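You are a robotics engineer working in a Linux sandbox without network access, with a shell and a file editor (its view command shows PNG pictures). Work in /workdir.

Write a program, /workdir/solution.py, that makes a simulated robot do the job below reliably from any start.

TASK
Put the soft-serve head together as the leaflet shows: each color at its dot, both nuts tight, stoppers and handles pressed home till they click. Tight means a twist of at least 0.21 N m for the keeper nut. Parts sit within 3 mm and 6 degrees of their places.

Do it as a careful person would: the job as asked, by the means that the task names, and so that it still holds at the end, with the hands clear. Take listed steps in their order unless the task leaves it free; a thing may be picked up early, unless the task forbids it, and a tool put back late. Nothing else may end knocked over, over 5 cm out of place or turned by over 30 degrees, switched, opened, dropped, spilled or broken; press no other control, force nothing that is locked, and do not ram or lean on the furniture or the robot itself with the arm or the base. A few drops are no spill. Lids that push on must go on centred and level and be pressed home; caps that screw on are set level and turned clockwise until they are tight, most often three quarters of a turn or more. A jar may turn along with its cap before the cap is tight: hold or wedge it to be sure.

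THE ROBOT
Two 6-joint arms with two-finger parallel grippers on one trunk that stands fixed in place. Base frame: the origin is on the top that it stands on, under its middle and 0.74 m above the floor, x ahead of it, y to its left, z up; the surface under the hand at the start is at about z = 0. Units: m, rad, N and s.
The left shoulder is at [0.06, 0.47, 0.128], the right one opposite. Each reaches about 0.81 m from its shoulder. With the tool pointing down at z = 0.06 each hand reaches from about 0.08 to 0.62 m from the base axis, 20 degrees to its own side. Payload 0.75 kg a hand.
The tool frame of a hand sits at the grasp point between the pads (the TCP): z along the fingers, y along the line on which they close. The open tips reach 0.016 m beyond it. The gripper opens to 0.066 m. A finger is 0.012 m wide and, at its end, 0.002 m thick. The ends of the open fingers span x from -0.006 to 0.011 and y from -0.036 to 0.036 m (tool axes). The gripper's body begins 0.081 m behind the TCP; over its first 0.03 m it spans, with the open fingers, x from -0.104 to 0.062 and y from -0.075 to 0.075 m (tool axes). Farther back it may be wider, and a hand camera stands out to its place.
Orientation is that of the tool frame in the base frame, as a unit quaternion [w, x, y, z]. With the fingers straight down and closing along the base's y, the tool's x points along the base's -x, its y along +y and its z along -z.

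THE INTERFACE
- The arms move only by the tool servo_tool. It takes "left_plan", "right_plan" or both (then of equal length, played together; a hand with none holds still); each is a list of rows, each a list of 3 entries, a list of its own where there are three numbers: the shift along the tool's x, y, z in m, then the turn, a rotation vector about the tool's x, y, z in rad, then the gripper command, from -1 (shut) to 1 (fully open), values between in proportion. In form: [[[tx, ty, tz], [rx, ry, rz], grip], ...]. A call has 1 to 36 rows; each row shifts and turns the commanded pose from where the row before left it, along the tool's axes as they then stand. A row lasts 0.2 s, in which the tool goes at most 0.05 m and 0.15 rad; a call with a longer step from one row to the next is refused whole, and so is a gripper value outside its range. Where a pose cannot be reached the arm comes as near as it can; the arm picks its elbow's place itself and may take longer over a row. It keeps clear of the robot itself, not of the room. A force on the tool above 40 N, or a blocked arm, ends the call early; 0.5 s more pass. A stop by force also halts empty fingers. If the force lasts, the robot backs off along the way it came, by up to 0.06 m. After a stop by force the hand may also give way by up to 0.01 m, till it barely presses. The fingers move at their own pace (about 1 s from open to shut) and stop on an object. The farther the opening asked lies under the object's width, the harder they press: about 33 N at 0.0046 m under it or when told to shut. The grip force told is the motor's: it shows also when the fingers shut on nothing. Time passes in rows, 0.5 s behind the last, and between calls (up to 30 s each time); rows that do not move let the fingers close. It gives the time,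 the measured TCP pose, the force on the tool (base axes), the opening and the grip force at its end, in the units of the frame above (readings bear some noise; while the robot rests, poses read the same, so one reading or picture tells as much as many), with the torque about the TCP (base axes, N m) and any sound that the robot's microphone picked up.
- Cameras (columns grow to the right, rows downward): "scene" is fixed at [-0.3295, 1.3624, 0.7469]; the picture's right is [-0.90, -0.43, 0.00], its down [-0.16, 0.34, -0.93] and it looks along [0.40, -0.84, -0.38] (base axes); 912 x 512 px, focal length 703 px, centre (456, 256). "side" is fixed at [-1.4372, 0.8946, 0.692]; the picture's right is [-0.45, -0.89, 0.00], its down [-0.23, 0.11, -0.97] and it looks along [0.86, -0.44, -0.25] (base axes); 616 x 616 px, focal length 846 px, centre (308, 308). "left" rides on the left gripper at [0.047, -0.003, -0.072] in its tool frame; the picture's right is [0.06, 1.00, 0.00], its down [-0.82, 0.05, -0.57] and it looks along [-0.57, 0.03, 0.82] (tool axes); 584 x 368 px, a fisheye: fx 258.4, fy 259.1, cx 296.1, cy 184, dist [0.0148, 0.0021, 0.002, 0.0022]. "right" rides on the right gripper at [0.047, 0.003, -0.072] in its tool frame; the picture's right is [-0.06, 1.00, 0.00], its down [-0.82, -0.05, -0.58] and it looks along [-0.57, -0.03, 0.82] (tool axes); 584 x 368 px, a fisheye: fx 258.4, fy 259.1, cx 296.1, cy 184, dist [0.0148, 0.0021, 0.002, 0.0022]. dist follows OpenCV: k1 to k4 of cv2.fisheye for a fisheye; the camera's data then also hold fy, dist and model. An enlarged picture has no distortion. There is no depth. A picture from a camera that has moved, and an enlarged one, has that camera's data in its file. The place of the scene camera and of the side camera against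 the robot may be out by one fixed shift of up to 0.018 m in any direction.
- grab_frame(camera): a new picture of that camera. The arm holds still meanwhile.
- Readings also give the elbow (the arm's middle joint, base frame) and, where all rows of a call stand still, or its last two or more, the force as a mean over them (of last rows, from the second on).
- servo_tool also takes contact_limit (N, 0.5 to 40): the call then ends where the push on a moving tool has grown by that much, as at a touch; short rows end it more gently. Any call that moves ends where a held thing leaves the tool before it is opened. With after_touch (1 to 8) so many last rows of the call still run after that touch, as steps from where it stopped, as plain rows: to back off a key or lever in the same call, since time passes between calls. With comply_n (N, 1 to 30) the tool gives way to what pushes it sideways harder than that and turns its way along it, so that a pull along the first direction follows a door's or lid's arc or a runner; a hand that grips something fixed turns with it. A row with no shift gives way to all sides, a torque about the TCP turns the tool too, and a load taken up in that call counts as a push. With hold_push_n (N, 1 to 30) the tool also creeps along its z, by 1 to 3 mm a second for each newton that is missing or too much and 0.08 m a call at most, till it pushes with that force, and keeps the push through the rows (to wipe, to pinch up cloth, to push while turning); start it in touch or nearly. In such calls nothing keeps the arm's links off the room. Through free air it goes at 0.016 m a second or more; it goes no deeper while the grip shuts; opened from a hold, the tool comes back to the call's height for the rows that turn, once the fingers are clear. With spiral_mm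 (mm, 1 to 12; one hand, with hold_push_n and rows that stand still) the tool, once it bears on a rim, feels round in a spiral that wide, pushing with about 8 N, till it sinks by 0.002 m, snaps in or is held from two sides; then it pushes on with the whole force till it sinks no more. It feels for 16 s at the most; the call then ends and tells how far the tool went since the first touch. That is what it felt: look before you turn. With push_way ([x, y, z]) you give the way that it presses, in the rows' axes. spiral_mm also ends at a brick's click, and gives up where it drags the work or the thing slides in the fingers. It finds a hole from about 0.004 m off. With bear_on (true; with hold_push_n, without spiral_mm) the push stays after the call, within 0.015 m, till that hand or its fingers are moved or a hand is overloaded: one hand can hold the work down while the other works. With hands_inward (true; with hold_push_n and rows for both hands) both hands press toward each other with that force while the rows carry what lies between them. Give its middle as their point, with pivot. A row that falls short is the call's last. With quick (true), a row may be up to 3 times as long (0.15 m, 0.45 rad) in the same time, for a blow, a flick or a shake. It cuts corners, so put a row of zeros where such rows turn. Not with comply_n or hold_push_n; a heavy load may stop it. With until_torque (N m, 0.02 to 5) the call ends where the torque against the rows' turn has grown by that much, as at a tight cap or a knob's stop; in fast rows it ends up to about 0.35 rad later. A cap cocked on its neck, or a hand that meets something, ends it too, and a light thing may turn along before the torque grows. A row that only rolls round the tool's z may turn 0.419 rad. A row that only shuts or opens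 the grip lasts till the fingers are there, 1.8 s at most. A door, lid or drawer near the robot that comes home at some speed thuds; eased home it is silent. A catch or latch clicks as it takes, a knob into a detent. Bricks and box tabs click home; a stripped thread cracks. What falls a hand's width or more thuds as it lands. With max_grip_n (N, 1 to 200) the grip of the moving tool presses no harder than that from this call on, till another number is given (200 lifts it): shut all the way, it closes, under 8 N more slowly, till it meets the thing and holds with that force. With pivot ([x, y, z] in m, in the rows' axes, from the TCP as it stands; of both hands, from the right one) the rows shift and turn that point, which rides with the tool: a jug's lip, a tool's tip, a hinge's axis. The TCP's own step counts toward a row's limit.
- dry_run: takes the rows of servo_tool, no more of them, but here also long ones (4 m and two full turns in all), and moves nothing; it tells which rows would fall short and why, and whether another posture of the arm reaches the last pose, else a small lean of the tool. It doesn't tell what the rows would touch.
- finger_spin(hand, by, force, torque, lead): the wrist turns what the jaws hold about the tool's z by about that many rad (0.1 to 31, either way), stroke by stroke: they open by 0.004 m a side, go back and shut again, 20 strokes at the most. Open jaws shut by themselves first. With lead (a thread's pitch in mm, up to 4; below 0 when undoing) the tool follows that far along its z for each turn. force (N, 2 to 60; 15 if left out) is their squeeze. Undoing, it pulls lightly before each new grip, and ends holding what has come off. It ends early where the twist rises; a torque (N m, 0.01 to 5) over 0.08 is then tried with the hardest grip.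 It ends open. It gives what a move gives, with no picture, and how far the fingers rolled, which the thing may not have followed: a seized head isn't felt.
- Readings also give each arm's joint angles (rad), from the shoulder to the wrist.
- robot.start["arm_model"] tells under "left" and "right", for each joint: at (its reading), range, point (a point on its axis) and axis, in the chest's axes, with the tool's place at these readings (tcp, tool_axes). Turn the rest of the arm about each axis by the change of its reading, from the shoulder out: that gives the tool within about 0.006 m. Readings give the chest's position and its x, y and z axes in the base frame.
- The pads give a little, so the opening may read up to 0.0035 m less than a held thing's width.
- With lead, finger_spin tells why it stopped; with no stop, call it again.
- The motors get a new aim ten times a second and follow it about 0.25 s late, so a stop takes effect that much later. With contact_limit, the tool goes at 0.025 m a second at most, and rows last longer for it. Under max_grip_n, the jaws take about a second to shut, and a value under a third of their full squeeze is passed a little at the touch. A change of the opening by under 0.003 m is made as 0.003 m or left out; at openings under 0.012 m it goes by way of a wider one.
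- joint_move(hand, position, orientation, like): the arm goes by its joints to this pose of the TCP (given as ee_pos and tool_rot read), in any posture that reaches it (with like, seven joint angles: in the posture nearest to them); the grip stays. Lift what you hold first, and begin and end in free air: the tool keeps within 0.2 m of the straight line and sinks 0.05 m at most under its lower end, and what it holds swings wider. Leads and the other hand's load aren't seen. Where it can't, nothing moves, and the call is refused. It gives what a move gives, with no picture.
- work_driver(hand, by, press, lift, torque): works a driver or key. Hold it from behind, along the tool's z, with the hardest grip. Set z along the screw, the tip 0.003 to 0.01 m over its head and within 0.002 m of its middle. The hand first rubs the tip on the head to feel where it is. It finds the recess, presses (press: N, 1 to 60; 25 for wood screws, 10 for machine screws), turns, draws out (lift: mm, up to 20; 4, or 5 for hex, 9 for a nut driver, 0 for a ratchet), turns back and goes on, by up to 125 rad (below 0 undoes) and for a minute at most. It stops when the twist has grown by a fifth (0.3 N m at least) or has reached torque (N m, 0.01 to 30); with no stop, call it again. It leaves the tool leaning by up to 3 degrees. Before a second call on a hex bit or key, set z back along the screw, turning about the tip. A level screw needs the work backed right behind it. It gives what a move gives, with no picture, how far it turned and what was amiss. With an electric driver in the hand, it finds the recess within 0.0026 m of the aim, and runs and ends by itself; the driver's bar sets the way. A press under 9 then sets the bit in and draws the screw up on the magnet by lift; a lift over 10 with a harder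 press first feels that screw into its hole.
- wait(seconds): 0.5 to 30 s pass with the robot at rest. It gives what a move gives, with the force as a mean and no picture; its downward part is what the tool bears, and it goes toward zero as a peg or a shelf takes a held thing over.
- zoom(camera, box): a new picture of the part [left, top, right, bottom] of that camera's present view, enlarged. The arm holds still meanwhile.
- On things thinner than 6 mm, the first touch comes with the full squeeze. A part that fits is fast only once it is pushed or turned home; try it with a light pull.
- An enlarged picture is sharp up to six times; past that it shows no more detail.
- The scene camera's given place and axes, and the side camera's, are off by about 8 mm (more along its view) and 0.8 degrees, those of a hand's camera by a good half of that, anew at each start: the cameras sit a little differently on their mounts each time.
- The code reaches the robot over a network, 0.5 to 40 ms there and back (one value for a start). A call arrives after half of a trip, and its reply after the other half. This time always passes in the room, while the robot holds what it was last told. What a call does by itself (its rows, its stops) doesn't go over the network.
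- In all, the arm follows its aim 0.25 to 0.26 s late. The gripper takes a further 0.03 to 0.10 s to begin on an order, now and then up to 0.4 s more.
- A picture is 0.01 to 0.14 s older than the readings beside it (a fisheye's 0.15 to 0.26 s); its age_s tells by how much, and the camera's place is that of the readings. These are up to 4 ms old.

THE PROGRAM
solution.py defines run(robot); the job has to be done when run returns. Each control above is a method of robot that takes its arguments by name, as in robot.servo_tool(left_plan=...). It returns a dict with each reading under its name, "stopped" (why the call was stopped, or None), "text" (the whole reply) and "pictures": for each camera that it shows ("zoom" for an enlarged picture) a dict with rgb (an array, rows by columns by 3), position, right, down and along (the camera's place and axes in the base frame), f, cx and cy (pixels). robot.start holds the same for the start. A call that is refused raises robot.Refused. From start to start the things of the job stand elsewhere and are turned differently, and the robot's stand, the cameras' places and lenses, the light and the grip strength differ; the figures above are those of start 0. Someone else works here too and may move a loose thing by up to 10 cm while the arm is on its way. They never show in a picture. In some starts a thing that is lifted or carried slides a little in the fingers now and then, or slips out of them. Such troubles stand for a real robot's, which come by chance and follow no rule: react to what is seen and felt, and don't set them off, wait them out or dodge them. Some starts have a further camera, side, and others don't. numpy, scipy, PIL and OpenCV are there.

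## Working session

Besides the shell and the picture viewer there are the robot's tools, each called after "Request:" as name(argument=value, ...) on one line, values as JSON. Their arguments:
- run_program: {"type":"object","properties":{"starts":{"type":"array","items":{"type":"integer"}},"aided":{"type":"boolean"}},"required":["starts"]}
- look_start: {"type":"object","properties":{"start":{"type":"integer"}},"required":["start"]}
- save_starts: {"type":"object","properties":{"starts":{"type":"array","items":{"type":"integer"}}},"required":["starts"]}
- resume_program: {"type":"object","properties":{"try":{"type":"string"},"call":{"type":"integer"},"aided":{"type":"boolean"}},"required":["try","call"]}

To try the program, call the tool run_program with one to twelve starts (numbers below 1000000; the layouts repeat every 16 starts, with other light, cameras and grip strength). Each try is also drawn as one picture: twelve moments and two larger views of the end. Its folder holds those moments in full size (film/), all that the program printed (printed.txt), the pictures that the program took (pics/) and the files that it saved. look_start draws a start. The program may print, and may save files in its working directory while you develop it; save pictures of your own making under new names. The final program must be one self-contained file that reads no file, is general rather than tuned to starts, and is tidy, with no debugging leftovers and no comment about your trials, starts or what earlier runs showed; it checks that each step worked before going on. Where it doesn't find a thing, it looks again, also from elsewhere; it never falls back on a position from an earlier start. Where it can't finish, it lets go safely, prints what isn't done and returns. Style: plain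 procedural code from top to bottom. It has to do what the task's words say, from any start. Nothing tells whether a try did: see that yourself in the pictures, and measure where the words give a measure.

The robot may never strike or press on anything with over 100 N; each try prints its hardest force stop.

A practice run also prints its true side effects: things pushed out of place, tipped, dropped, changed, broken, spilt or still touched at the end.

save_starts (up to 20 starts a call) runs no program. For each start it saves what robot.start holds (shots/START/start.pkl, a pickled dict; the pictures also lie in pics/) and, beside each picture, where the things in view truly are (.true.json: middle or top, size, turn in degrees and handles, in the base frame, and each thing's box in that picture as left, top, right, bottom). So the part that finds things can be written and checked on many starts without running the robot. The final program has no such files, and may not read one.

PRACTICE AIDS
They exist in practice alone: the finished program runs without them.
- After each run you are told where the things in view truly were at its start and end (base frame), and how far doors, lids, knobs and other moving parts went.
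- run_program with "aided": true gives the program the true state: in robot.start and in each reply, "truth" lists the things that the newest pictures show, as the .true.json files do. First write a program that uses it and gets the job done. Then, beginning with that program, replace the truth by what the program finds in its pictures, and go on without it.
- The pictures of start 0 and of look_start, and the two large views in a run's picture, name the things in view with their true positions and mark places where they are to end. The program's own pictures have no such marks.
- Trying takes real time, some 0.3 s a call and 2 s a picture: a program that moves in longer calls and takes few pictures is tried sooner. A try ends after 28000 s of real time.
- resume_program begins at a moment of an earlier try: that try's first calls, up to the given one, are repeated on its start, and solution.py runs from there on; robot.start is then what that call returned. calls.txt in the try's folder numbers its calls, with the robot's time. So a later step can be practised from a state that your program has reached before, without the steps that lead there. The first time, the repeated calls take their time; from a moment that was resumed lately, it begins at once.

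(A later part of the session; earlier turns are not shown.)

```bash
cd /workdir; d=$(ls -d runs/* | tail -1); cut -c1-1500 $d/printed.txt; ls $d/pics; head -5 $d/calls.txt
```

```text
/workdir/runs/003_start16
start 0.0 [0.271, -0.0989, 0.2859] [-0.004, -0.002, 1.0, -0.006] [0.0, 0.6, 0.8] [0.0, -0.01, 0.01] [1.054, 0.29, 0.0, 0.986, 0.002, 1.88, 1.047] 0.066 None ['scene', 'right', 'left', 'side'] 0.0
[{'name': 'chocolate draw valve', 'centre': [0.435, 0.255, 0.072], 'size': [0.028, 0.028, 0.128], 'yaw': -87.0, 'tilt': 0, 'foot_top_z': [0.008, 0.136]}, {'name': 'return spring', 'centre': [0.074, 0.112, 0.015], 'size': [0.022, 0.022, 0.029], 'yaw': 5.0, 'tilt': 0, 'foot_top_z': [0.0, 0.029]}, {'name': 'twist draw valve', 'centre': [0.43, 0.367, 0.072], 'size': [0.028, 0.028, 0.128], 'yaw': -87.0, 'tilt': 0, 'foot_top_z': [0.008, 0.136]}, {'name': 'return spring', 'centre': [0.466, 0.158, 0.015], 'size': [0.022, 0.022, 0.029], 'yaw': -120.0, 'tilt': 0, 'foot_top_z': [0.0, 0.029]}, {'name': 'vanilla draw valve', 'centre': [0.433, 0.311, 0.072], 'size': [0.028, 0.028, 0.128], 'yaw': -87.0, 'tilt': 0, 'foot_top_z': [0.008, 0.136]}, {'name': 'return spring', 'centre': [0.24, 0.253, 0.015], 'size': [0.022, 0.022, 0.029], 'yaw': -50.0, 'tilt': 0, 'foot_top_z': [0.0, 0.029]}, {'name': 'keeper bar', 'centre': [0.23, 0.008, 0.018], 'size': [0.224, 0.03, 0.008], 'yaw': -63.0, 'tilt': 0, 'foot_top_z': [0.014, 0.022]}, {'name': 'chocolate draw handle', 'centre': [0.447, -0.299, 0.012], 'size': [0.026, 0.026, 0.067], 'yaw': -32.0, 'tilt': 87, 'foot_top_z': [-0.006, 0.029]}, {'name': 'twist draw handle', 'centre': [0.331, -0.457, 0.012], 'size': [0.026, 0.026, 0.067], 'yaw': -95.0, 'tilt': 87, 'foot_top_z': [-0.006, 0.029]}, {'name': 'vanilla draw handle', 'centre': [0.292, -0.173, 0.02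], 'size': [0.026, 0.026, 0.067], 'yaw': 0.0, 'tilt': 87, 'foot_top_z': [0.002, 0.037]}, {'name': 'prime
zero 1.3 [0.2705, -0.0985, 0.2859] [-0.005, -0.004, 1.0, -0.005] [0.8, 1.1, 0.5] [-0.01, -0.02, -0.03] [1.054, 0.29, 0.0, 0.986, 0.005, 1.88, 1.047] 0.066 None [] 0.72
time_s: 1.3
left_ee_pos: [0.3156, 0.1597, 0.2866]
left_tool_rot: [-0.003, 0.002, 1.0, 0.005]
left_contact_force: [0.2, 0.2, -1.1]
left_mean force: [-0.25, 0.46, -0.48]
left_wrist_torque: [-0.05, -0.02, -0.02]
left_width: 0.066
left_gripper_force: 0.0
left_joint angles: [0.881, 0.185, 0.0, 1.134, 0.0, 1.834, 0.878]
left_elbow: [0.1321, 0.382, 0.412]
right_ee_pos: [0.2705, -0.0985, 0.2859]
right_tool_rot: [-0.005, -0.004, 1.0, -0.005]
right_contact_force: [0.8, 1.1, 0.5]
right_mean force: [0.13, 0.49, 0.23]
right_wrist_torque: [-0.01, -0.02, -0.03]
right_width: 0.066
right_gripper_force: 0.2
right_joint angles: [1.054, 0.29, 0.0, 0.986, 0.005, 1.88, 1.047]
right_elbow: [0.1309, -0.3461, 0.3979]
right joints allow a turn about the tool's z of: [1.92, -4.014]
chest position: [-0.0001, 0.0, 0.1279]
chest axes: [[1.0, 0.0, 0.0], [0.0, 1.0, 0.0], [0.0, 0.0, 1.0]]
dict_keys(['stopped', 'text', 'time_s', 'left_ee_pos', 'left_tool_rot', 'left_contact_force', 'left_mean force', 'left_wrist_torque', 'left_width', 'left_gripper_force', 'left_joint angles', 'left_elbow', 'right_ee_pos', 'right_tool_rot', 'right_contact_force', 'right_mean force', 'right_wrist_torque', 'right_width', 'right_gripper_force', 'right_joint angles', 'right_elbow', "right joints allow a turn about the tool's z of", 'chest position', 'chest axes', 'truth', 'pictures'])
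zero 2.0 [0.2705, -0.0985, 0.2859] [-0.005, -0.004, 1.0, -0.005] [-0.8, 0.2, 1.1] [-0.05, 0.0, -0.01] [1.054, 0.29, 0.0, 0.986, 0.005, 1.88, 1.047] 0.066 None [] 1.16
ax0 1 2.8 [0.2702, -0.0989, 0.2852] [-0.006, -0.003, 1.0, -0.006] [1.1, 1.6, 1.6] [-0.07, 0.02, -0.01] [1.054, 0.29, 0.0, 0.988, 0.005, 1.88, 1.049] 0.066 None [] 1.61
ax0 1 3.5 [0.2695, -0.0985, 0.2847] [-0.006, -0.002, 1.0, -0.007] [1.4, 3.0, 1.6] [-0.09, 0.01, 0.03] [1.056, 0.29, 0.0, 0.991, 0.005, 1.88, 1.052] 0.066 None [] 2.05
ax0 1 4.3 [0.2678, -0.0985, 0.282] [-0.008, -0.002, 1.0, -0.01] [2.0, 3.5, 3.0] [-0.11, 0.03, 0.01] [1.059, 0.29, 0.0, 1.002, 0.005, 1.878, 1.056] 0.066 None [] 2.49
ax0 1 5.0 [0.2654, -0.0975, 0.2814] [-0.009, -0.002, 1.0, -0.011] [1.4, 3.9, 1.7] [-0.09, 0.02, 0.0] [1.065, 0.29, 0.0, 1.004, 0.005, 1.878, 1.061] 0.066 None [] 2.91
ax0 1 5.8 [0.2635, -0.0975, 0.2808] [-0.009, -0.002, 1.0, -0.012] [2.8, 4.7, 2.7] [-0.12, 0.07, 0.0] [1.068, 0.286, 0.0, 1.011, 0.005, 1.876, 1.065] 0.066 None [] 3.57
ax0 1 6.5 [0.2618, -0.0984, 0.2812] [-0.009, -0.002, 1.0, -0.012] [2.3, 4.2, 2.7] [-0.07, 0.03, 0.01] [1.072, 0.279, 0.0, 1.018, 0.005, 1.874, 1.068] 0.066 None [] 4.04
ax0 -1 7.3 [0.2618, -0.0983, 0.2812] [-0.009, -0.002, 1.0, -0.011] [1.2, 2.2, 1.4] [-0.07, 0.0, 0.0] [1.072, 0.279, 0.0, 1.018, 0.005, 1.873, 1.068] 0.066 None [] 4.53
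ax0 -1 8.0 [0.2624, -0.0982, 0.2818] [-0.009, -0.003, 1.0, -0.01] [0.2, -0.9, -1.6] [-0.02, -0.03, 0.0] [1.07, 0.279, 0.0, 1.016, 0.005, 1.873, 1.065] 0.066 None [] 5.0
ax0 -1 8.8 [0.2643, -0.099, 0.2828] [-0.008, -0.003, 1.0, -0.01] [-1.5, -1.3, -1.5] [-0.01, -0.04, -0.01] [1.065, 0.279, 0.0, 1.012, 0.005, 1.874, 1.059] 0.066 None [] 5.45
ax0 -1 9.5 [0.2656, -0.0988, 0.2844] [-0.006, -0.003, 1.0, -0.007] [-1.7, -1.8, -1.7] [0.09, -0.05, -0.04] [1.063, 0.279, 0.0, 1.007, 0.005, 1.874, 1.058] 0.066 None [] 5.92
ax0 -1 10.3 [0.2665, -0.0989, 0.2865] [-0.005, -0.003, 1.0, -0.004] [-2.2, -2.9, -3.7] [0.1, -0.08, 0.0] [1.061, 0.279, 0.0, 0.998, 0.005, 1.876, 1.056] 0.066 None [] 6.4
ax0 -1 11.0 [0.2688, -0.0986, 0.2871] [-0.003, -0.004, 1.0, -0.004] [-2.5, -3.7, -2.6] [0.1, -0.05, 0.0] [1.058, 0.284, 0.0, 0.99, 0.003, 1.88, 1.049] 0.066 None [] 7.05
ax1 1 11.8 [0.2697, -0.0971, 0.2869] [-0.003, -0.004, 1.0, -0.004] [-1.9, -4.1, -2.8] [0.13, -0.07, 0.02] [1.058, 0.293, 0.0, 0.979, 0.003, 1.883, 1.049] 0.066 None [] 7.52
ax1 1 12.5 [0.2701, -0.0961, 0.287] [-0.003, -0.004, 1.0, -0.004] [-2.8, -3.2, -3.1] [0.1, -0.03, 0.01] [1.058, 0.297, 0.0, 0.97, 0.003, 1.885, 1.049] 0.066 None [] 7.99
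ax1 1 13.3 [0.2708, -0.0949, 0.2878] [-0.003, -0.004, 1.0, -0.004] [-2.9, -3.8, -2.8] [0.14, -0.02, 0.02] [1.058, 0.305, 0.0, 0.958, 0.003, 1.89, 1.051] 0.066 None [] 8.45
ax1 1 14.0 [0.2715, -0.0927, 0.2875] [-0.003, -0.004, 1.0, -0.004] [-1.7, -4.0, -2.5] [0.12, -0.03, -0.02] [1.059, 0.316, 0.0, 0.942, 0.003, 1.897, 1.052] 0.066 None [] 8.99
ax1 1 14.8 [0.2708, -0.0906, 0.2874] [-0.003, -0.004, 1.0, -0.005] [-3.1, -2.7, -2.7] [0.1, -0.02, 0.03] [1.063, 0.323, 0.0, 0.932, 0.003, 1.901, 1.056] 0.066 None [] 9.49
ax1 1 15.5 [0.2711, -0.0889, 0.2871] [-0.004, -0.003, 1.0, -0.005] [-2.0, -4.2, -3.2] [0.1, -0.03, -0.01] [1.065, 0.328, 0.0, 0.923, 0.002, 1.902, 1.058] 0.066 None [] 9.97
ax1 -1 16.2 [0.2711, -0.0889, 0.2871] [-0.004, -0.003, 1.0, -0.005] [-0.7, -2.1, -1.0] [0.09, -0.06, 0.01] [1.065, 0.33, 0.0, 0.922, 0.002, 1.902, 1.058] 0.066 None [] 10.63
ax1 -1 17.0 [0.2707, -0.0895, 0.2855] [-0.005, -0.003, 1.0, -0.008] [0.9, 2.3, 2.3] [-0.07, 0.07, 0.0] [1.065, 0.33, 0.0, 0.929, 0.002, 1.902, 1.058] 0.066 None [] 11.11
ax1 -1 17.7 [0.2705, -0.0901, 0.2803] [-0.009, -0.004, 1.0, -0.013] [2.1, 4.8, 2.3] [-0.12, 0.07, 0.02] [1.065, 0.328, 0.0, 0.948, 0.002, 1.897, 1.056] 0.066 None [] 11.59
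ax1 -1 18.5 [0.2711, -0.0916, 0.2797] [-0.009, -0.004, 1.0, -0.013] [2.3, 4.8, 2.6] [-0.07, 0.07, 0.0] [1.061, 0.326, 0.0, 0.953, 0.002, 1.894, 1.052] 0.066 None [] 12.03
ax1 -1 19.2 [0.271, -0.0933, 0.2798] [-0.009, -0.004, 1.0, -0.013] [2.9, 4.0, 2.8] [-0.08, 0.07, 0.0] [1.059, 0.316, 0.0, 0.967, 0.002, 1.888, 1.051] 0.066 None [] 12.5
ax1 -1 20.0 [0.2706, -0.0948, 0.281] [-0.008, -0.005, 1.0, -0.012] [2.8, 4.4, 2.5] [-0.05, 0.04, -0.02] [1.058, 0.311, 0.0, 0.972, 0.002, 1.888, 1.049] 0.066 None [] 12.97
ax2 1 20.7 [0.2706, -0.0957, 0.2795] [-0.008, -0.005, 1.0, -0.012] [2.3, 5.0, 2.3] [-0.11, 0.07, 0.01] [1.058, 0.307, 0.0, 0.984, 0.002, 1.881, 1.049] 0.066 None [] 13.45
ax2 1 21.5 [0.2704, -0.0961, 0.2766] [-0.009, -0.004, 1.0, -0.013] [2.6, 4.1, 2.7] [-0.07, 0.02, 0.03] [1.058, 0.302, 0.0, 1.0, 0.002, 1.871, 1.047] 0.066 None [] 14.11
ax2 1 22.2 [0.2709, -0.096, 0.2748] [-0.009, -0.004, 1.0, -0.013] [2.6, 4.6, 1.9] [-0.06, 0.08, 0.0] [1.058, 0.302, 0.0, 1.007, 0.002, 1.864, 1.047] 0.066 None [] 14.6
ax2 1 23.0 [0.2705, -0.0961, 0.2731] [-0.009, -0.004, 1.0, -0.013] [2.3, 4.0, 2.6] [-0.09, 0.06, -0.01] [1.058, 0.298, 0.0, 1.019, 0.002, 1.855, 1.049] 0.066 None [] 15.08
ax2 1 23.9 [0.271, -0.0959, 0.2712] [-0.008, -0.004, 1.0, -0.013] [2.9, 4.7, 2.6] [-0.11, 0.06, 0.01] [1.056, 0.297, 0.0, 1.026, 0.002, 1.848, 1.049] 0.066 None [] 15.65
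ax2 1 24.7 [0.2709, -0.0957, 0.2689] [-0.009, -0.004, 1.0, -0.013] [2.3, 4.6, 1.2] [-0.09, 0.06, -0.02] [1.056, 0.295, 0.0, 1.037, 0.002, 1.841, 1.049] 0.066 None [] 16.1
ax2 -1 25.4 [0.2707, -0.0961, 0.2691] [-0.009, -0.004, 1.0, -0.013] [1.3, 3.5, 0.6] [-0.01, 0.01, 0.0] [1.056, 0.293, 0.0, 1.038, 0.002, 1.841, 1.049] 0.066 None [] 16.56
ax2 -1 26.1 [0.2706, -0.0964, 0.2709] [-0.009, -0.004, 1.0, -0.013] [0.6, 0.0, -2.3] [0.09, -0.04, 0.0] [1.056, 0.293, 0.0, 1.031, 0.002, 1.847, 1.047] 0.066 None [] 17.04
ax2 -1 26.9 [0.2705, -0.0969, 0.2733] [-0.008, -0.004, 1.0, -0.012] [0.5, -0.9, -0.6] [0.11, -0.02, 0.02] [1.056, 0.293, 0.0, 1.025, 0.002, 1.854, 1.047] 0.066 None [] 17.7
ax2 -1 27.6 [0.2703, -0.097, 0.2778] [-0.007, -0.004, 1.0, -0.011] [-0.7, -1.8, -2.4] [0.09, -0.06, 0.02] [1.056, 0.293, 0.0, 1.009, 0.002, 1.864, 1.047] 0.066 None [] 18.19
ax2 -1 28.4 [0.2701, -0.0975, 0.2805] [-0.006, -0.004, 1.0, -0.01] [-2.2, -1.2, -2.6] [0.08, -0.03, 0.0] [1.056, 0.293, 0.0, 1.0, 0.002, 1.871, 1.047] 0.066 None [] 18.69
ax2 -1 29.1 [0.2698, -0.0977, 0.2839] [-0.005, -0.004, 1.0, -0.009] [-2.0, -2.2, -2.4] [0.11, -0.05, -0.01] [1.056, 0.293, 0.0, 0.988, 0.002, 1.88, 1.047] 0.066 None [] 19.19
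big 30.5 [0.272, -0.217, 0.2847] [-0.008, -0.004, 1.0, -0.008] [1.4, 2.8, 1.8] [-0.07, 0.1, 0.01] [0.873, -0.066, 0.0, 1.461, 0.003, 1.772, 0.866] 0.066 None [] 20.03
wait 32.0 [0.2717, -0.2174, 0.2841] [-0.008, -0.004, 1.0, -0.008] [1.8, 3.3, 1.3] [-0.1, 0.09, 0.01] [0.871, -0.068, 0.0, 1.464, 0.003, 1.77, 0.864] 0.066 None [] 20.88
time_s: 32.0
left_ee_pos: [0.3156, 0.1597, 0.2871]
left_tool_rot: [-0.003, 0.002, 1.0, 0.005]
left_contact_force: [0.2, -0.1, 0.0]
left_mean force: [-0.07, 0.02, -0.14]
left_wrist_torque: [-0.05, 0.01, 0.0]
left_width: 0.066
left_gripper_force: 0.1
left_joint angles: [0.883, 0.187, 0.0, 1.133, -0.002, 1.836, 0.878]
left_elbow: [0.1321, 0.382, 0.412]
right_ee_pos: [0.2717, -0.2174, 0.2841]
right_tool_rot: [-0.008, -0.004, 1.0, -0.008]
right_contact_force: [1.8, 3.3, 1.3]
right_mean force: [1.85, 2.88, 2.02]
right_wrist_torque: [-0.1, 0.09, 0.01]
right_width: 0.066
right_gripper_force: 0.0
right_joint angles: [0.871, -0.068, 0.0, 1.464, 0.003, 1.77, 0.864]
right_elbow: [0.085, -0.4401, 0.4308]
chest position: [-0.0001, 0.0, 0.1279]
chest axes: [[1.0, 0.0, 0.0], [0.0, 1.0, 0.0], [0.0, 0.0, 1.0]]
back 33.4 [0.27, -0.1004, 0.2871] [-0.003, -0.004, 1.0, -0.005] [-1.5, -3.3, -2.0] [0.09, -0.06, 0.0] [1.054, 0.281, 0.0, 0.997, 0.002, 1.878, 1.045] 0.066 None [] 21.88
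wait 34.9 [0.2702, -0.0998, 0.2874] [-0.003, -0.004, 1.0, -0.004] [-2.6, -2.8, -2.3] [0.09, -0.04, 0.0] [1.054, 0.284, 0.0, 0.99, 0.002, 1.88, 1.045] 0.066 None [] 22.72
{'stopped': None, 'text': 'right hand would fall short: row 1 (row 1: joint 5 at its end (1 is at the shoulder); short by 0.433 m and 0.0 rad; no clear posture reaches the last pose from here)', 'right hand would fall short': 'row 1 (row 1: joint 5 at its end (1 is at the shoulder); short by 0.433 m and 0.0 rad; no clear posture reaches the last pose from here)', 'truth': [{'name': 'chocolate draw valve', 'centre': [0.435, 0.255, 0.072], 'size': [0.028, 0.028, 0.128], 'yaw': -87.0, 'tilt': 0, 'foot_top_z': [0.008, 0.136]}, {'name': 'return spring', 'centre': [0.074, 0.112, 0.015], 'size': [0.022, 0.022, 0.029], 'yaw': 5.0, 'tilt': 0, 'foot_top_z': [0.0, 0.029]}, {'name': 'twist draw valve', 'centre': [0.43, 0.367, 0.072], 'size': [0.028, 0.028, 0.128], 'yaw': -87.0, 'tilt': 0, 'foot_top_z': [0.008, 0.136]}, {'name': 'return spring', 'centre': [0.466, 0.158, 0.015], 'size': [0.022, 0.022, 0.029], 'yaw': -120.0, 'tilt': 0, 'foot_top_z': [0.0, 0.029]}, {'name': 'vanilla draw valve', 'centre': [0.433, 0.311, 0.072], 'size': [0.028, 0.028, 0.128], 'yaw': -87.0, 'tilt': 0, 'foot_top_z': [0.008, 0.136]}, {'name': 'return spring', 'centre': [0.24, 0.253, 0.015], 'size': [0.022, 0.022, 0.029], 'yaw': -50.0, 'tilt': 0, 'foot_top_z': [0.0, 0.029]}, {'name': 'keeper bar', 'centre': [0.23, 0.008, 0.018], 'size': [0.224, 0.03, 0.008], 'yaw': -63.0, 'tilt': 0, 'foot_top_z': [0.014, 0.022]}, {'name': 'chocolate draw handle', 'centre': [0.447, -0.299, 0.012], 'size': [0.026, 0.026, 0.067], 'y
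{'stopped': None, 'text': 'every row is in reach', 'every row is in reach': '', 'truth': [{'name': 'chocolate draw valve', 'centre': [0.435, 0.255, 0.072], 'size': [0.028, 0.028, 0.128], 'yaw': -87.0, 'tilt': 0, 'foot_top_z': [0.008, 0.136]}, {'name': 'return spring', 'centre': [0.074, 0.112, 0.015], 'size': [0.022, 0.022, 0.029], 'yaw': 5.0, 'tilt': 0, 'foot_top_z': [0.0, 0.029]}, {'name': 'twist draw valve', 'centre': [0.43, 0.367, 0.072], 'size': [0.028, 0.028, 0.128], 'yaw': -87.0, 'tilt': 0, 'foot_top_z': [0.008, 0.136]}, {'name': 'return spring', 'centre': [0.466, 0.158, 0.015], 'size': [0.022, 0.022, 0.029], 'yaw': -120.0, 'tilt': 0, 'foot_top_z': [0.0, 0.029]}, {'name': 'vanilla draw valve', 'centre': [0.433, 0.311, 0.072], 'size': [0.028, 0.028, 0.128], 'yaw': -87.0, 'tilt': 0, 'foot_top_z': [0.008, 0.136]}, {'name': 'return spring', 'centre': [0.24, 0.253, 0.015], 'size': [0.022, 0.022, 0.029], 'yaw': -50.0, 'tilt': 0, 'foot_top_z': [0.0, 0.029]}, {'name': 'keeper bar', 'centre': [0.23, 0.008, 0.018], 'size': [0.224, 0.03, 0.008], 'yaw': -63.0, 'tilt': 0, 'foot_top_z': [0.014, 0.022]}, {'name': 'chocolate draw handle', 'centre': [0.447, -0.299, 0.012], 'size': [0.026, 0.026, 0.067], 'yaw': -32.0, 'tilt': 87, 'foot_top_z': [-0.006, 0.029]}, {'name': 'twist draw handle', 'centre': [0.331, -0.457, 0.012], 'size': [0.026, 0.026, 0.067], 'yaw': -95.0, 'tilt': 87, 'foot_top_z': [-0.006, 0.029]}, {'name': 'vanilla draw handle', 'centre': [0.292, -0.173, 0.02], 'size': [0.0
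jm 36.5 [0.3006, -0.2472, 0.2429] [-0.011, 0.0, 1.0, -0.009] [1.8, 2.8, 0.9] [0.0, 0.07, 0.03] [0.745, -0.087, 0.0, 1.623, 0.002, 1.632, 0.745] 0.066 None [] 23.83
time_s: 36.5
left_ee_pos: [0.3156, 0.1596, 0.2871]
left_tool_rot: [-0.003, 0.002, 1.0, 0.005]
left_contact_force: [-0.2, 0.8, 1.0]
left_wrist_torque: [-0.01, -0.01, -0.01]
left_width: 0.066
left_gripper_force: 0.1
left_joint angles: [0.883, 0.187, 0.0, 1.133, -0.002, 1.836, 0.878]
left_elbow: [0.1321, 0.382, 0.412]
right_ee_pos: [0.3006, -0.2472, 0.2429]
right_tool_rot: [-0.011, 0.0, 1.0, -0.009]
right_contact_force: [1.8, 2.8, 0.9]
right_wrist_torque: [0.0, 0.07, 0.03]
right_width: 0.066
right_gripper_force: 0.1
right_joint angles: [0.745, -0.087, 0.0, 1.623, 0.002, 1.632, 0.745]
right_elbow: [0.0841, -0.4471, 0.4319]
chest position: [-0.0001, 0.0, 0.1279]
chest axes: [[1.0, 0.0, 0.0], [0.0, 1.0, 0.0], [0.0, 0.0, 1.0]]
taken dict_keys(['stopped', 'text', 'taken', 'truth', 'pictures']) 24.540982246398926
0.53 times; it has an f, cx and cy of its own 25.094383239746094
1.06 times; it has an f, cx and cy of its own 25.63476014137268
1.06 times; it has an f, cx and cy of its own 26.1607723236084
shut 38.2 [0.2999, -0.2484, 0.2428] [-0.01, -0.002, 1.0, -0.007] [2.7, 1.6, 2.0] [-0.08, 0.04, -0.01] [0.744, -0.093, 0.0, 1.628, 0.003, 1.63, 0.74] 0.0 None [] 26.98
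000_left.json
000_left.png
000_right.json
000_right.png
000_scene.json
000_scene.png
000_side.json
000_side.png
052_right.json
052_right.png
053_zoom.json
053_zoom.png
054_zoom.json
054_zoom.png
055_zoom.json
055_zoom.png
058_right.json
058_right.png
1 1.3 s servo_tool
2 2.0 s servo_tool
3 2.8 s servo_tool
4 3.5 s servo_tool
5 4.3 s servo_tool
```

```bash
cd /workdir; d=runs/003_start16/pics; cat $d/000_left.json; echo; for f in 052_right 053_zoom 054_zoom 055_zoom; do cat $d/$f.json; echo; done; python3 - <<'E'
import cv2,numpy as np
d='/workdir/runs/003_start16/pics/'
a=[cv2.imread(d+f+'.png') for f in ('052_right','058_right','053_zoom','054_zoom')]
print([x.shape for x in a])
cv2.imwrite('/workdir/view/a.png',np.vstack([np.hstack(a[:2]),np.hstack(a[2:])]))
E
```

```text
{"position": [0.2701, 0.157, 0.3586], "right": [-0.0557, 0.9984, 0.0094], "down": [0.8205, 0.0403, 0.5702], "along": [0.569, 0.0395, -0.8214], "f": 258.4, "cx": 296.1, "cy": 184.0, "fy": 259.1, "dist": [0.0148, 0.0021, 0.002, 0.0022], "model": "fisheye", "age_s": 0.195}
{"position": [0.2539, -0.2437, 0.3157], "right": [0.0601, 0.9981, -0.0189], "down": [0.8274, -0.0392, 0.5602], "along": [0.5583, -0.0493, -0.8281], "f": 258.4, "cx": 296.1, "cy": 184.0, "fy": 259.1, "dist": [0.0148, 0.0021, 0.002, 0.0022], "model": "fisheye", "age_s": 0.237}
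{"position": [0.2539, -0.2438, 0.3156], "right": [0.0601, 0.9981, -0.0189], "down": [0.8274, -0.0392, 0.5602], "along": [0.5583, -0.0493, -0.8282], "f": 136.2, "cx": 291.8, "cy": 291.8, "age_s": 0.221}
{"position": [0.2538, -0.2438, 0.3156], "right": [0.0601, 0.9981, -0.0189], "down": [0.8274, -0.0392, 0.5602], "along": [0.5583, -0.0493, -0.8282], "f": 273.2, "cx": 292.0, "cy": 291.8, "age_s": 0.227}
{"position": [0.2537, -0.2439, 0.3157], "right": [0.0601, 0.9981, -0.0187], "down": [0.8273, -0.0393, 0.5604], "along": [0.5585, -0.0491, -0.828], "f": 273.2, "cx": 292.0, "cy": 536.8, "age_s": 0.221}
[(368, 584, 3), (368, 584, 3), (584, 584, 3), (584, 584, 3)]
```

View /workdir/view/a.png

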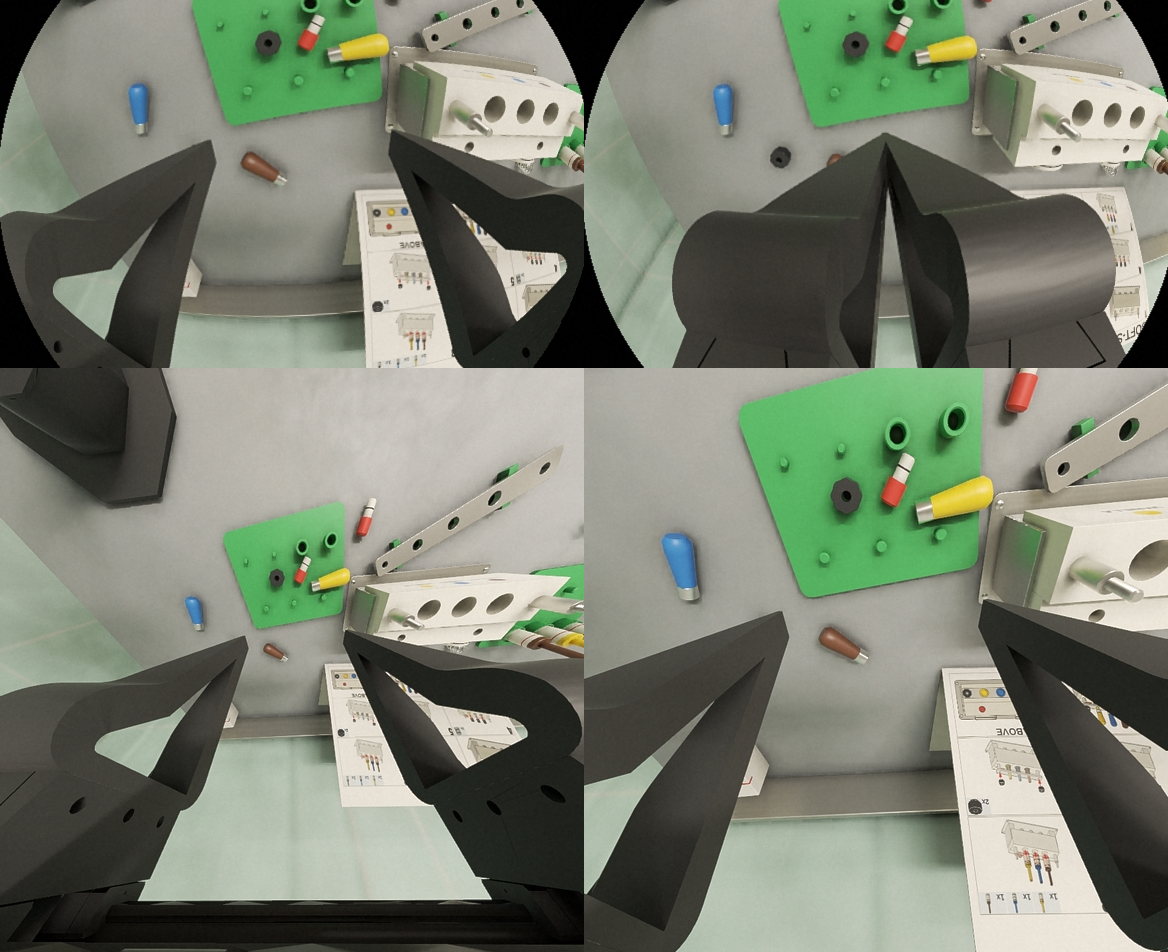

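```bash
cd /workdir; mkdir -p dev; cat > dev/rb.py <<'E'
import numpy as np, cv2, pickle, time
from scipy.spatial.transform import Rotation as Rot
SIDE={'left':1,'right':-1}
L1,L2,L3,A1=0.30585,0.3,0.1997,0.19595
LO=np.array([-3.054,-1.815,0.035,-3.054,-1.83,-3.054]);HI=np.array([3.054,1.2217,3.106,3.054,2.199,3.054])
def Rz(a):c,s=np.cos(a),np.sin(a);return np.array([[c,-s,0],[s,c,0],[0,0,1.]])
def Ry(a):c,s=np.cos(a),np.sin(a);return np.array([[c,0,s],[0,1.,0],[-s,0,c]])
def Rx(a):c,s=np.cos(a),np.sin(a);return np.array([[1.,0,0],[0,c,-s],[0,s,c]])
def T(R=np.eye(3),p=(0,0,0)):
    M=np.eye(4);M[:3,:3]=R;M[:3,3]=p;return M
inv=np.linalg.inv
def rv(R):return Rot.from_matrix(R).as_rotvec()
def ex(v):return Rot.from_rotvec(v).as_matrix()
def T6(v):return T(ex(v[3:6]),v[:3])
def v6(M):return np.r_[M[:3,3],rv(M[:3,:3])]
def shoulder(h):return np.array([0.06,0.47*SIDE[h],0.128])
def joints(r,h):
    q=np.array(r[h+'_joint angles'])[[0,1,3,4,5,6]]
    if h=='left':q=q*[-1,1,1,-1,1,-1]
    return q
def fk(h,q):
    R=Rz(q[0]);e=shoulder(h)+R@Ry(q[1]+A1)@[0,0,L1];R=R@Ry(q[1]+q[2]);w=e+R@[0,0,L2]
    R=R@Rz(q[3])@Ry(q[4])@Rz(q[5]);return T(R,w+R@[0,0,L3])
def ik(h,M):
    w=M[:3,3]-M[:3,2]*L3-shoulder(h);d=np.linalg.norm(w)
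    if d>L1+L2-1e-4:return None
    q1=np.arctan2(w[1],w[0]);a=np.arctan2(np.hypot(w[0],w[1]),w[2])
    up=a-np.arccos((L1*L1+d*d-L2*L2)/(2*L1*d));fo=a+np.arccos((L2*L2+d*d-L1*L1)/(2*L2*d))
    R=(Rz(q1)@Ry(fo)).T@M[:3,:3]
    q=np.array([q1,up-A1,fo-up+A1,np.arctan2(R[1,2],R[0,2]),np.arccos(np.clip(R[2,2],-1,1)),np.arctan2(R[2,1],-R[2,0])])
    return q if np.all(q>LO) and np.all(q<HI) else None
def pose(r,h):
    w,x,y,z=r[h+'_tool_rot'];return T(Rot.from_quat([x,y,z,w]).as_matrix(),r[h+'_ee_pos'])
def tool(p,yaw=0,tilt=0):
    """yaw: heading of tool -x; tilt>0: fingers lean toward that heading (camera side low)"""
    return T(Rz(yaw)@Ry(np.pi-tilt),p)
def campose(p):
    R=np.array([p['right'],p['down'],p['along']]).T;u,_,v=np.linalg.svd(R);return T(u@v,p['position'])
class B:
    def __init__(s,robot):
        s.robot=robot;s.r=robot.start
        if 'left_ee_pos' not in s.r:s.r=robot.wait(seconds=0.5)
        s.cmd={h:pose(s.r,h) for h in SIDE};s.grip={h:1 for h in SIDE};s.log=[]
    def rows(s,h,poses):
        out=[];c=s.cmd[h]
        for M in poses:
            d=v6(inv(c)@M);out.append([d[:3].tolist(),d[3:].tolist(),float(s.grip[h])]);c=M
        return out
    def play(s,h,poses,**kw):
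        for i in range(0,len(poses),36):
            ch=poses[i:i+36]
            s.r=s.robot.servo_tool(**{h+'_plan':s.rows(h,ch)},**kw);s.cmd[h]=ch[-1]
            if s.r['stopped']:
                print('stopped',s.r['stopped']);s.cmd[h]=pose(s.r,h);break
        return s.r
    def line(s,h,M,step=0.04,turn=0.14,still=0,**kw):
        c=s.cmd[h];dp=M[:3,3]-c[:3,3];dr=rv(c[:3,:3].T@M[:3,:3])
        n=int(max(1,np.ceil(np.linalg.norm(dp)/step),np.ceil(np.linalg.norm(dr)/turn)))
        return s.play(h,[T(c[:3,:3]@ex(dr*k/n),c[:3,3]+dp*k/n) for k in range(1,n+1)]+[M]*still,**kw)
    def jline(s,h,M,still=0,**kw):
        a,b=ik(h,s.cmd[h]),ik(h,M)
        n=1
        while True:
            P=[fk(h,a+(b-a)*k/n) for k in range(n+1)]
            d=np.array([v6(inv(x)@y) for x,y in zip(P,P[1:])])
            if np.linalg.norm(d[:,:3],axis=1).max()<0.045 and np.linalg.norm(d[:,3:],axis=1).max()<0.145:break
            n+=1
        return s.play(h,P[1:]+[P[-1]]*still,**kw)
    def setgrip(s,h,w,n=1,**kw):
        s.grip[h]=np.clip(w/0.033-1,-1,1);return s.play(h,[s.cmd[h]]*n,**kw)
    def at(s,h):return pose(s.r,h)
    def shot(s,cam,box=None,tag=''):
        r=s.robot.zoom(camera=cam,box=[float(b) for b in box]) if box is not None else s.robot.grab_frame(camera=cam)
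        p=dict(list(r['pictures'].values())[0]);p.update(cam=cam,box=box,tag=tag,r={k:v for k,v in s.r.items() if k not in('pictures','text','truth')},truth=r.get('truth'),cmd={h:s.cmd[h].copy() for h in SIDE})
        s.log.append(p);return p
    def save(s):pickle.dump(s.log,open('log.pkl','wb'))
    def zoom_at(s,cam,P,half):
        c=s.fixed[cam];v=inv(campose(c))@np.r_[P,1];u=np.array([c['cx'],c['cy']])+c['f']*v[:2]/v[2];k=half*c['f']/v[2]
        H,W=c['rgb'].shape[:2]
        return s.shot(cam,[max(0,u[0]-k),max(0,u[1]-k),min(W,u[0]+k),min(H,u[1]+k)])
def extra(r):
    skip=('time_s','ee_pos','tool_rot','contact_force','wrist_torque','width','gripper_force','joint angles','elbow','chest','joints allow','mean force')
    return ' | '.join(l for l in r['text'].split('\n') if not any(k in l.split(':')[0] for k in skip))
E
cat > solution.py <<'E'
import sys; sys.path.insert(0,'/workdir/dev')
from rb import *
def run(robot):
    b=B(robot); b.fixed=robot.start['pictures']
    for h in SIDE: print(np.round(v6(inv(fk(h,joints(b.r,h)))@b.at(h)),4), np.round(ik(h,b.at(h))-joints(b.r,h),3))
    park={h:tool([0.3,0.47*SIDE[h],0.3]) for h in SIDE}
    for h in SIDE: b.jline(h,park[h])
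    H=np.array([0.36,-0.005,0.11])
    b.zoom_at('scene',H-[0,0,0.03],0.1); b.zoom_at('side',H-[0,0,0.03],0.14)
    for box in ([200,-100,400,100],[200,-200,400,-50]):
        try:
            p=b.shot('right',box); print(box,p['f'],p['cx'],p['cy'])
        except robot.Refused as e: print('refused',e)
    rng=np.random.default_rng(0)
    for h in ('right','left'):
        P=[]
        while len(P)<24:
            yaw=rng.uniform(-np.pi,np.pi);tilt=rng.uniform(-0.8,0.6)
            M=tool([0,0,0],yaw,tilt)@T(Rx(rng.uniform(-.3,.3)))
            d=M[:3,:3]@[-0.1,0,1];d/=np.linalg.norm(d)
            cam=H-d*rng.uniform(0.19,0.26)
            M[:3,3]=cam-M[:3,:3]@[0.047,0,-0.072]
            q=ik(h,M)
            if q is None or M[2,3]<0.21 or q[2]<0.5 or q[4]<0.4 or abs(q[5])>2.9 or abs(q[3])>1.5: continue
            P.append((q[5],M))
        P.sort(key=lambda x:x[0])
        for _,M in P:
            b.jline(h,M,still=2)
            b.shot(h,[110,0,480,190],'head')
        b.jline(h,park[h])
    b.save()
E
```

```text
(no output)
```

Request:
run_program(starts=[0], aided=true)

```text
start 0: the program ran to its end; ended at 106 s after 104 calls; force stops 0; side effects: none; picture: runs/004_start0/film.png
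truly, at the start (base frame, m): chocolate draw valve middle [0.435, 0.255, 0.072], turned -87.0 degrees; return spring middle [0.074, 0.112, 0.015], turned 5.0 degrees; twist draw valve middle [0.43, 0.367, 0.072], turned -87.0 degrees; return spring middle [0.466, 0.158, 0.015], turned -120.0 degrees; vanilla draw valve middle [0.433, 0.311, 0.072], turned -87.0 degrees; return spring middle [0.24, 0.253, 0.015], turned -50.0 degrees; keeper bar middle [0.23, 0.008, 0.018], turned -63.0 degrees; chocolate draw handle middle [0.447, -0.299, 0.012], turned -32.0 degrees; twist draw handle middle [0.331, -0.457, 0.012], turned -95.0 degrees; vanilla draw handle middle [0.292, -0.173, 0.02], turned 0.0 degrees; prime stopper middle [0.212, -0.12, 0.009], turned -102.0 degrees; keeper nut middle [0.278, -0.269, 0.018], turned 151.0 degrees; prime stopper middle [0.271, -0.222, 0.017], turned 59.0 degrees; keeper nut middle [0.413, -0.392, 0.01], turned 25.0 degrees; bar rest middle [0.23, 0.008, 0.007], turned -63.0 degrees; handle board middle [0.284, -0.246, 0.015], turned -84.0 degrees
truly, at the end (base frame, m): chocolate draw valve middle [0.435, 0.255, 0.072], turned -87.0 degrees; return spring middle [0.074, 0.112, 0.015], turned 5.0 degrees; twist draw valve middle [0.43, 0.367, 0.072], turned -87.0 degrees; return spring middle [0.466, 0.158, 0.015], turned -120.0 degrees; vanilla draw valve middle [0.433, 0.311, 0.072], turned -87.0 degrees; return spring middle [0.24, 0.253, 0.015], turned -50.0 degrees; keeper bar middle [0.23, 0.008, 0.018], turned -63.0 degrees; chocolate draw handle middle [0.447, -0.299, 0.012], turned -32.0 degrees; twist draw handle middle [0.331, -0.457, 0.012], turned -95.0 degrees; vanilla draw handle middle [0.292, -0.173,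 0.02], turned 0.0 degrees; prime stopper middle [0.212, -0.12, 0.009], turned -102.0 degrees; keeper nut middle [0.278, -0.269, 0.018], turned 151.0 degrees; prime stopper middle [0.271, -0.222, 0.017], turned 59.0 degrees; keeper nut middle [0.413, -0.392, 0.01], turned 25.0 degrees; valve board middle [0.391, 0.309, 0.014], turned -87.0 degrees; handle board middle [0.284, -0.246, 0.015], turned -84.0 degrees
[ 0.0002 -0.0006  0.0001 -0.0006  0.0003  0.001 ] [-0.001  0.003 -0.004 -0.     0.002 -0.   ]
[ 0.0002 -0.0001  0.0004 -0.0005  0.0009 -0.001 ] [-0.    -0.001  0.004  0.001 -0.002 -0.001]
refused -100.0 is not a number from 0 to 368
refused -200.0 is not a number from 0 to 368
```

```bash
cd /workdir; cat > dev/sheet.py <<'E'
import sys,pickle,cv2,numpy as np,glob
def sheet(ims,cols,size,out,labels=None):
    o=[]
    for i,im in enumerate(ims):
        k=size/max(im.shape[:2]);im=cv2.resize(im,None,fx=k,fy=k,interpolation=cv2.INTER_AREA)
        c=np.zeros((size,size,3),np.uint8);c[:im.shape[0],:im.shape[1]]=im[:size,:size]
        cv2.putText(c,str(labels[i] if labels else i),(3,16),0,0.5,(0,0,255),1);o.append(c)
    while len(o)%cols:o.append(o[0]*0)
    cv2.imwrite(out,np.vstack([np.hstack(o[i:i+cols]) for i in range(0,len(o),cols)]))
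def load(run):return pickle.load(open(glob.glob(f'/workdir/runs/{int(run):03d}_*/log.pkl')[0],'rb'))
if __name__=='__main__':
    L=load(sys.argv[1]);idx=list(eval(sys.argv[2]));idx=[i for i in idx if i<len(L)]
    sheet([L[i]['rgb'][...,::-1] for i in idx],int(sys.argv[3]),int(sys.argv[4]),'/workdir/view/a.png',[f"{i} {L[i]['tag']}" for i in idx])
E
python3 dev/sheet.py 4 "range(4,52,2)" 6 280
```

```text
(no output)
```

View /workdir/view/a.png

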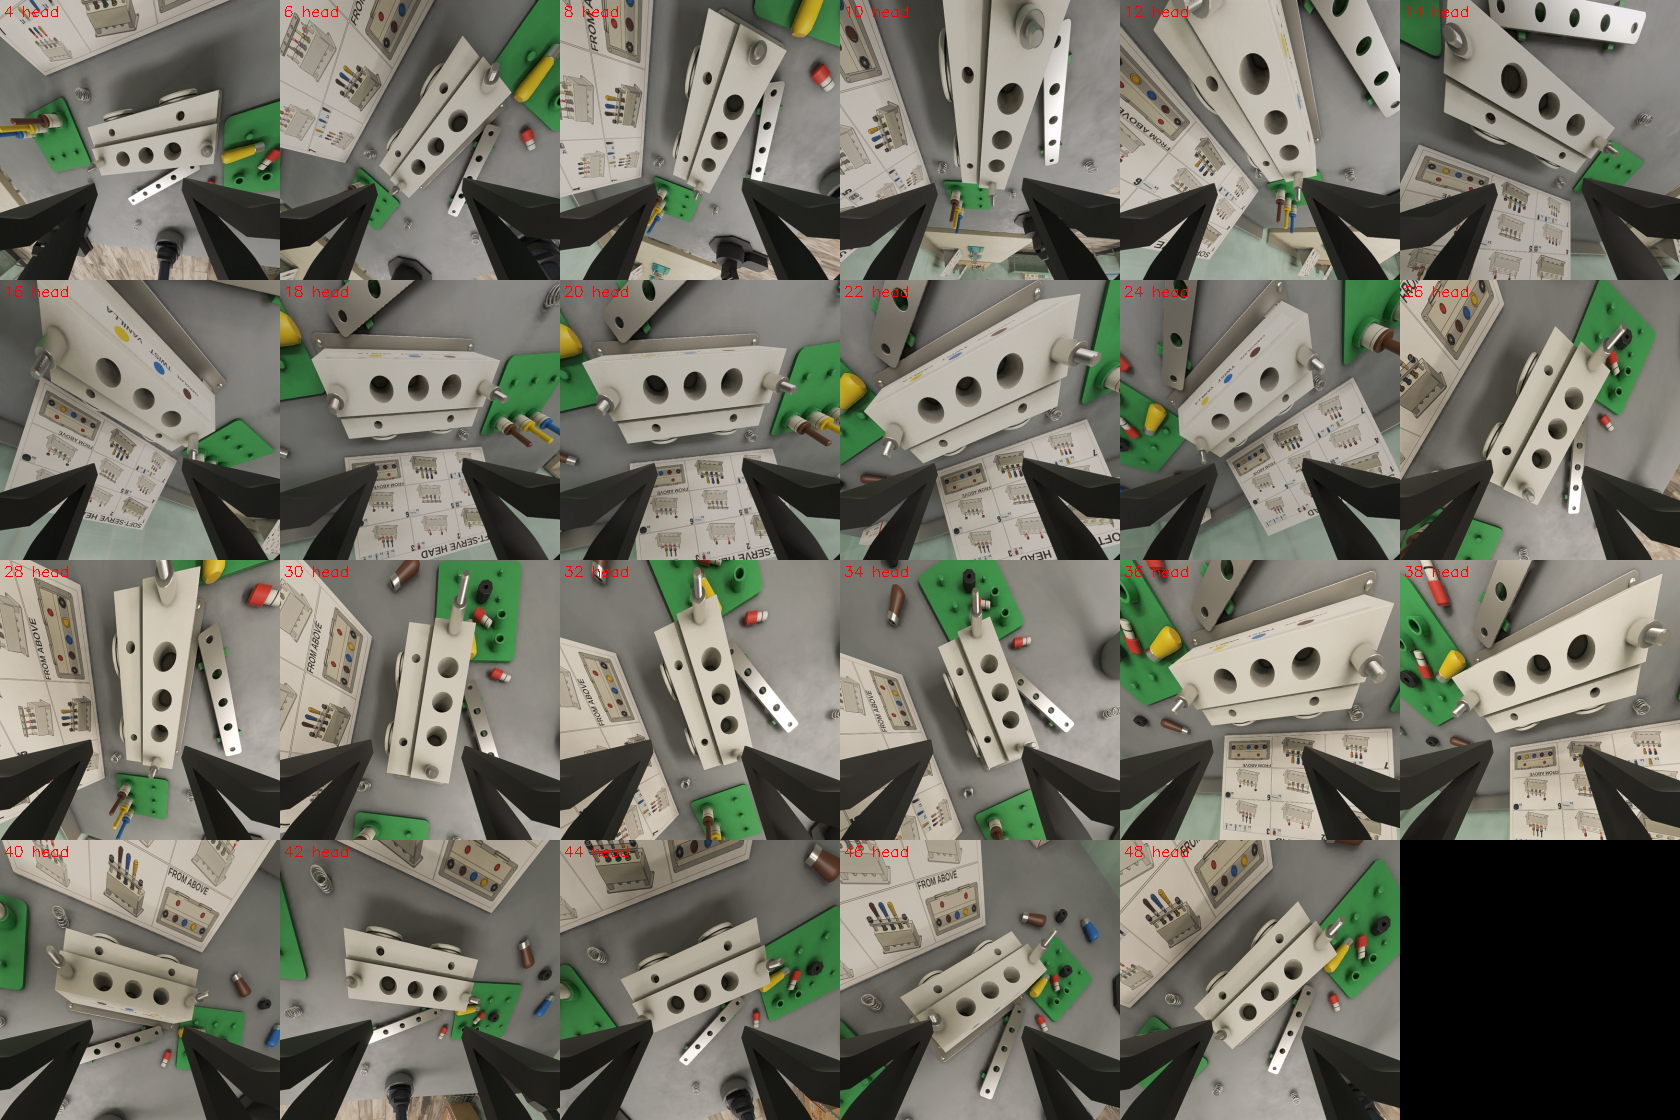

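```bash
cd /workdir; python3 dev/sheet.py 4 "[1,18,36,30]" 2 700; python3 - <<'E'
import sys; sys.path.insert(0,'dev')
from rb import *; from sheet import load
np.set_printoptions(precision=4,suppress=True)
L=load(4)
for i in (1,18,36,30):
    p=L[i];print(i,p['f'],p['cx'],p['cy'],p['position'],p['rgb'].shape)
for h in SIDE:
    X=np.array([v6(inv(pose(p['r'],h))@campose(p)) for p in L if p['cam']==h]);print(h,X.mean(0),X.std(0))
E
```

```text
1 4617.1 328.7 123.9 [-1.4372  0.8946  0.692 ] (616, 616, 3)
18 270.8 294.5 433.3 [ 0.2757 -0.0603  0.31  ] (584, 584, 3)
36 270.8 294.5 433.3 [0.2725 0.0362 0.2855] (584, 584, 3)
30 270.8 294.5 433.3 [0.3424 0.0898 0.2968] (584, 584, 3)
left [ 0.0475 -0.0037 -0.0715 -0.4899 -0.4615  1.461 ] [0.001  0.001  0.0004 0.0014 0.0013 0.0009]
right [ 0.0476  0.0028 -0.0723 -0.4685 -0.4984  1.5761] [0.0004 0.0005 0.0002 0.0012 0.0008 0.0007]
```

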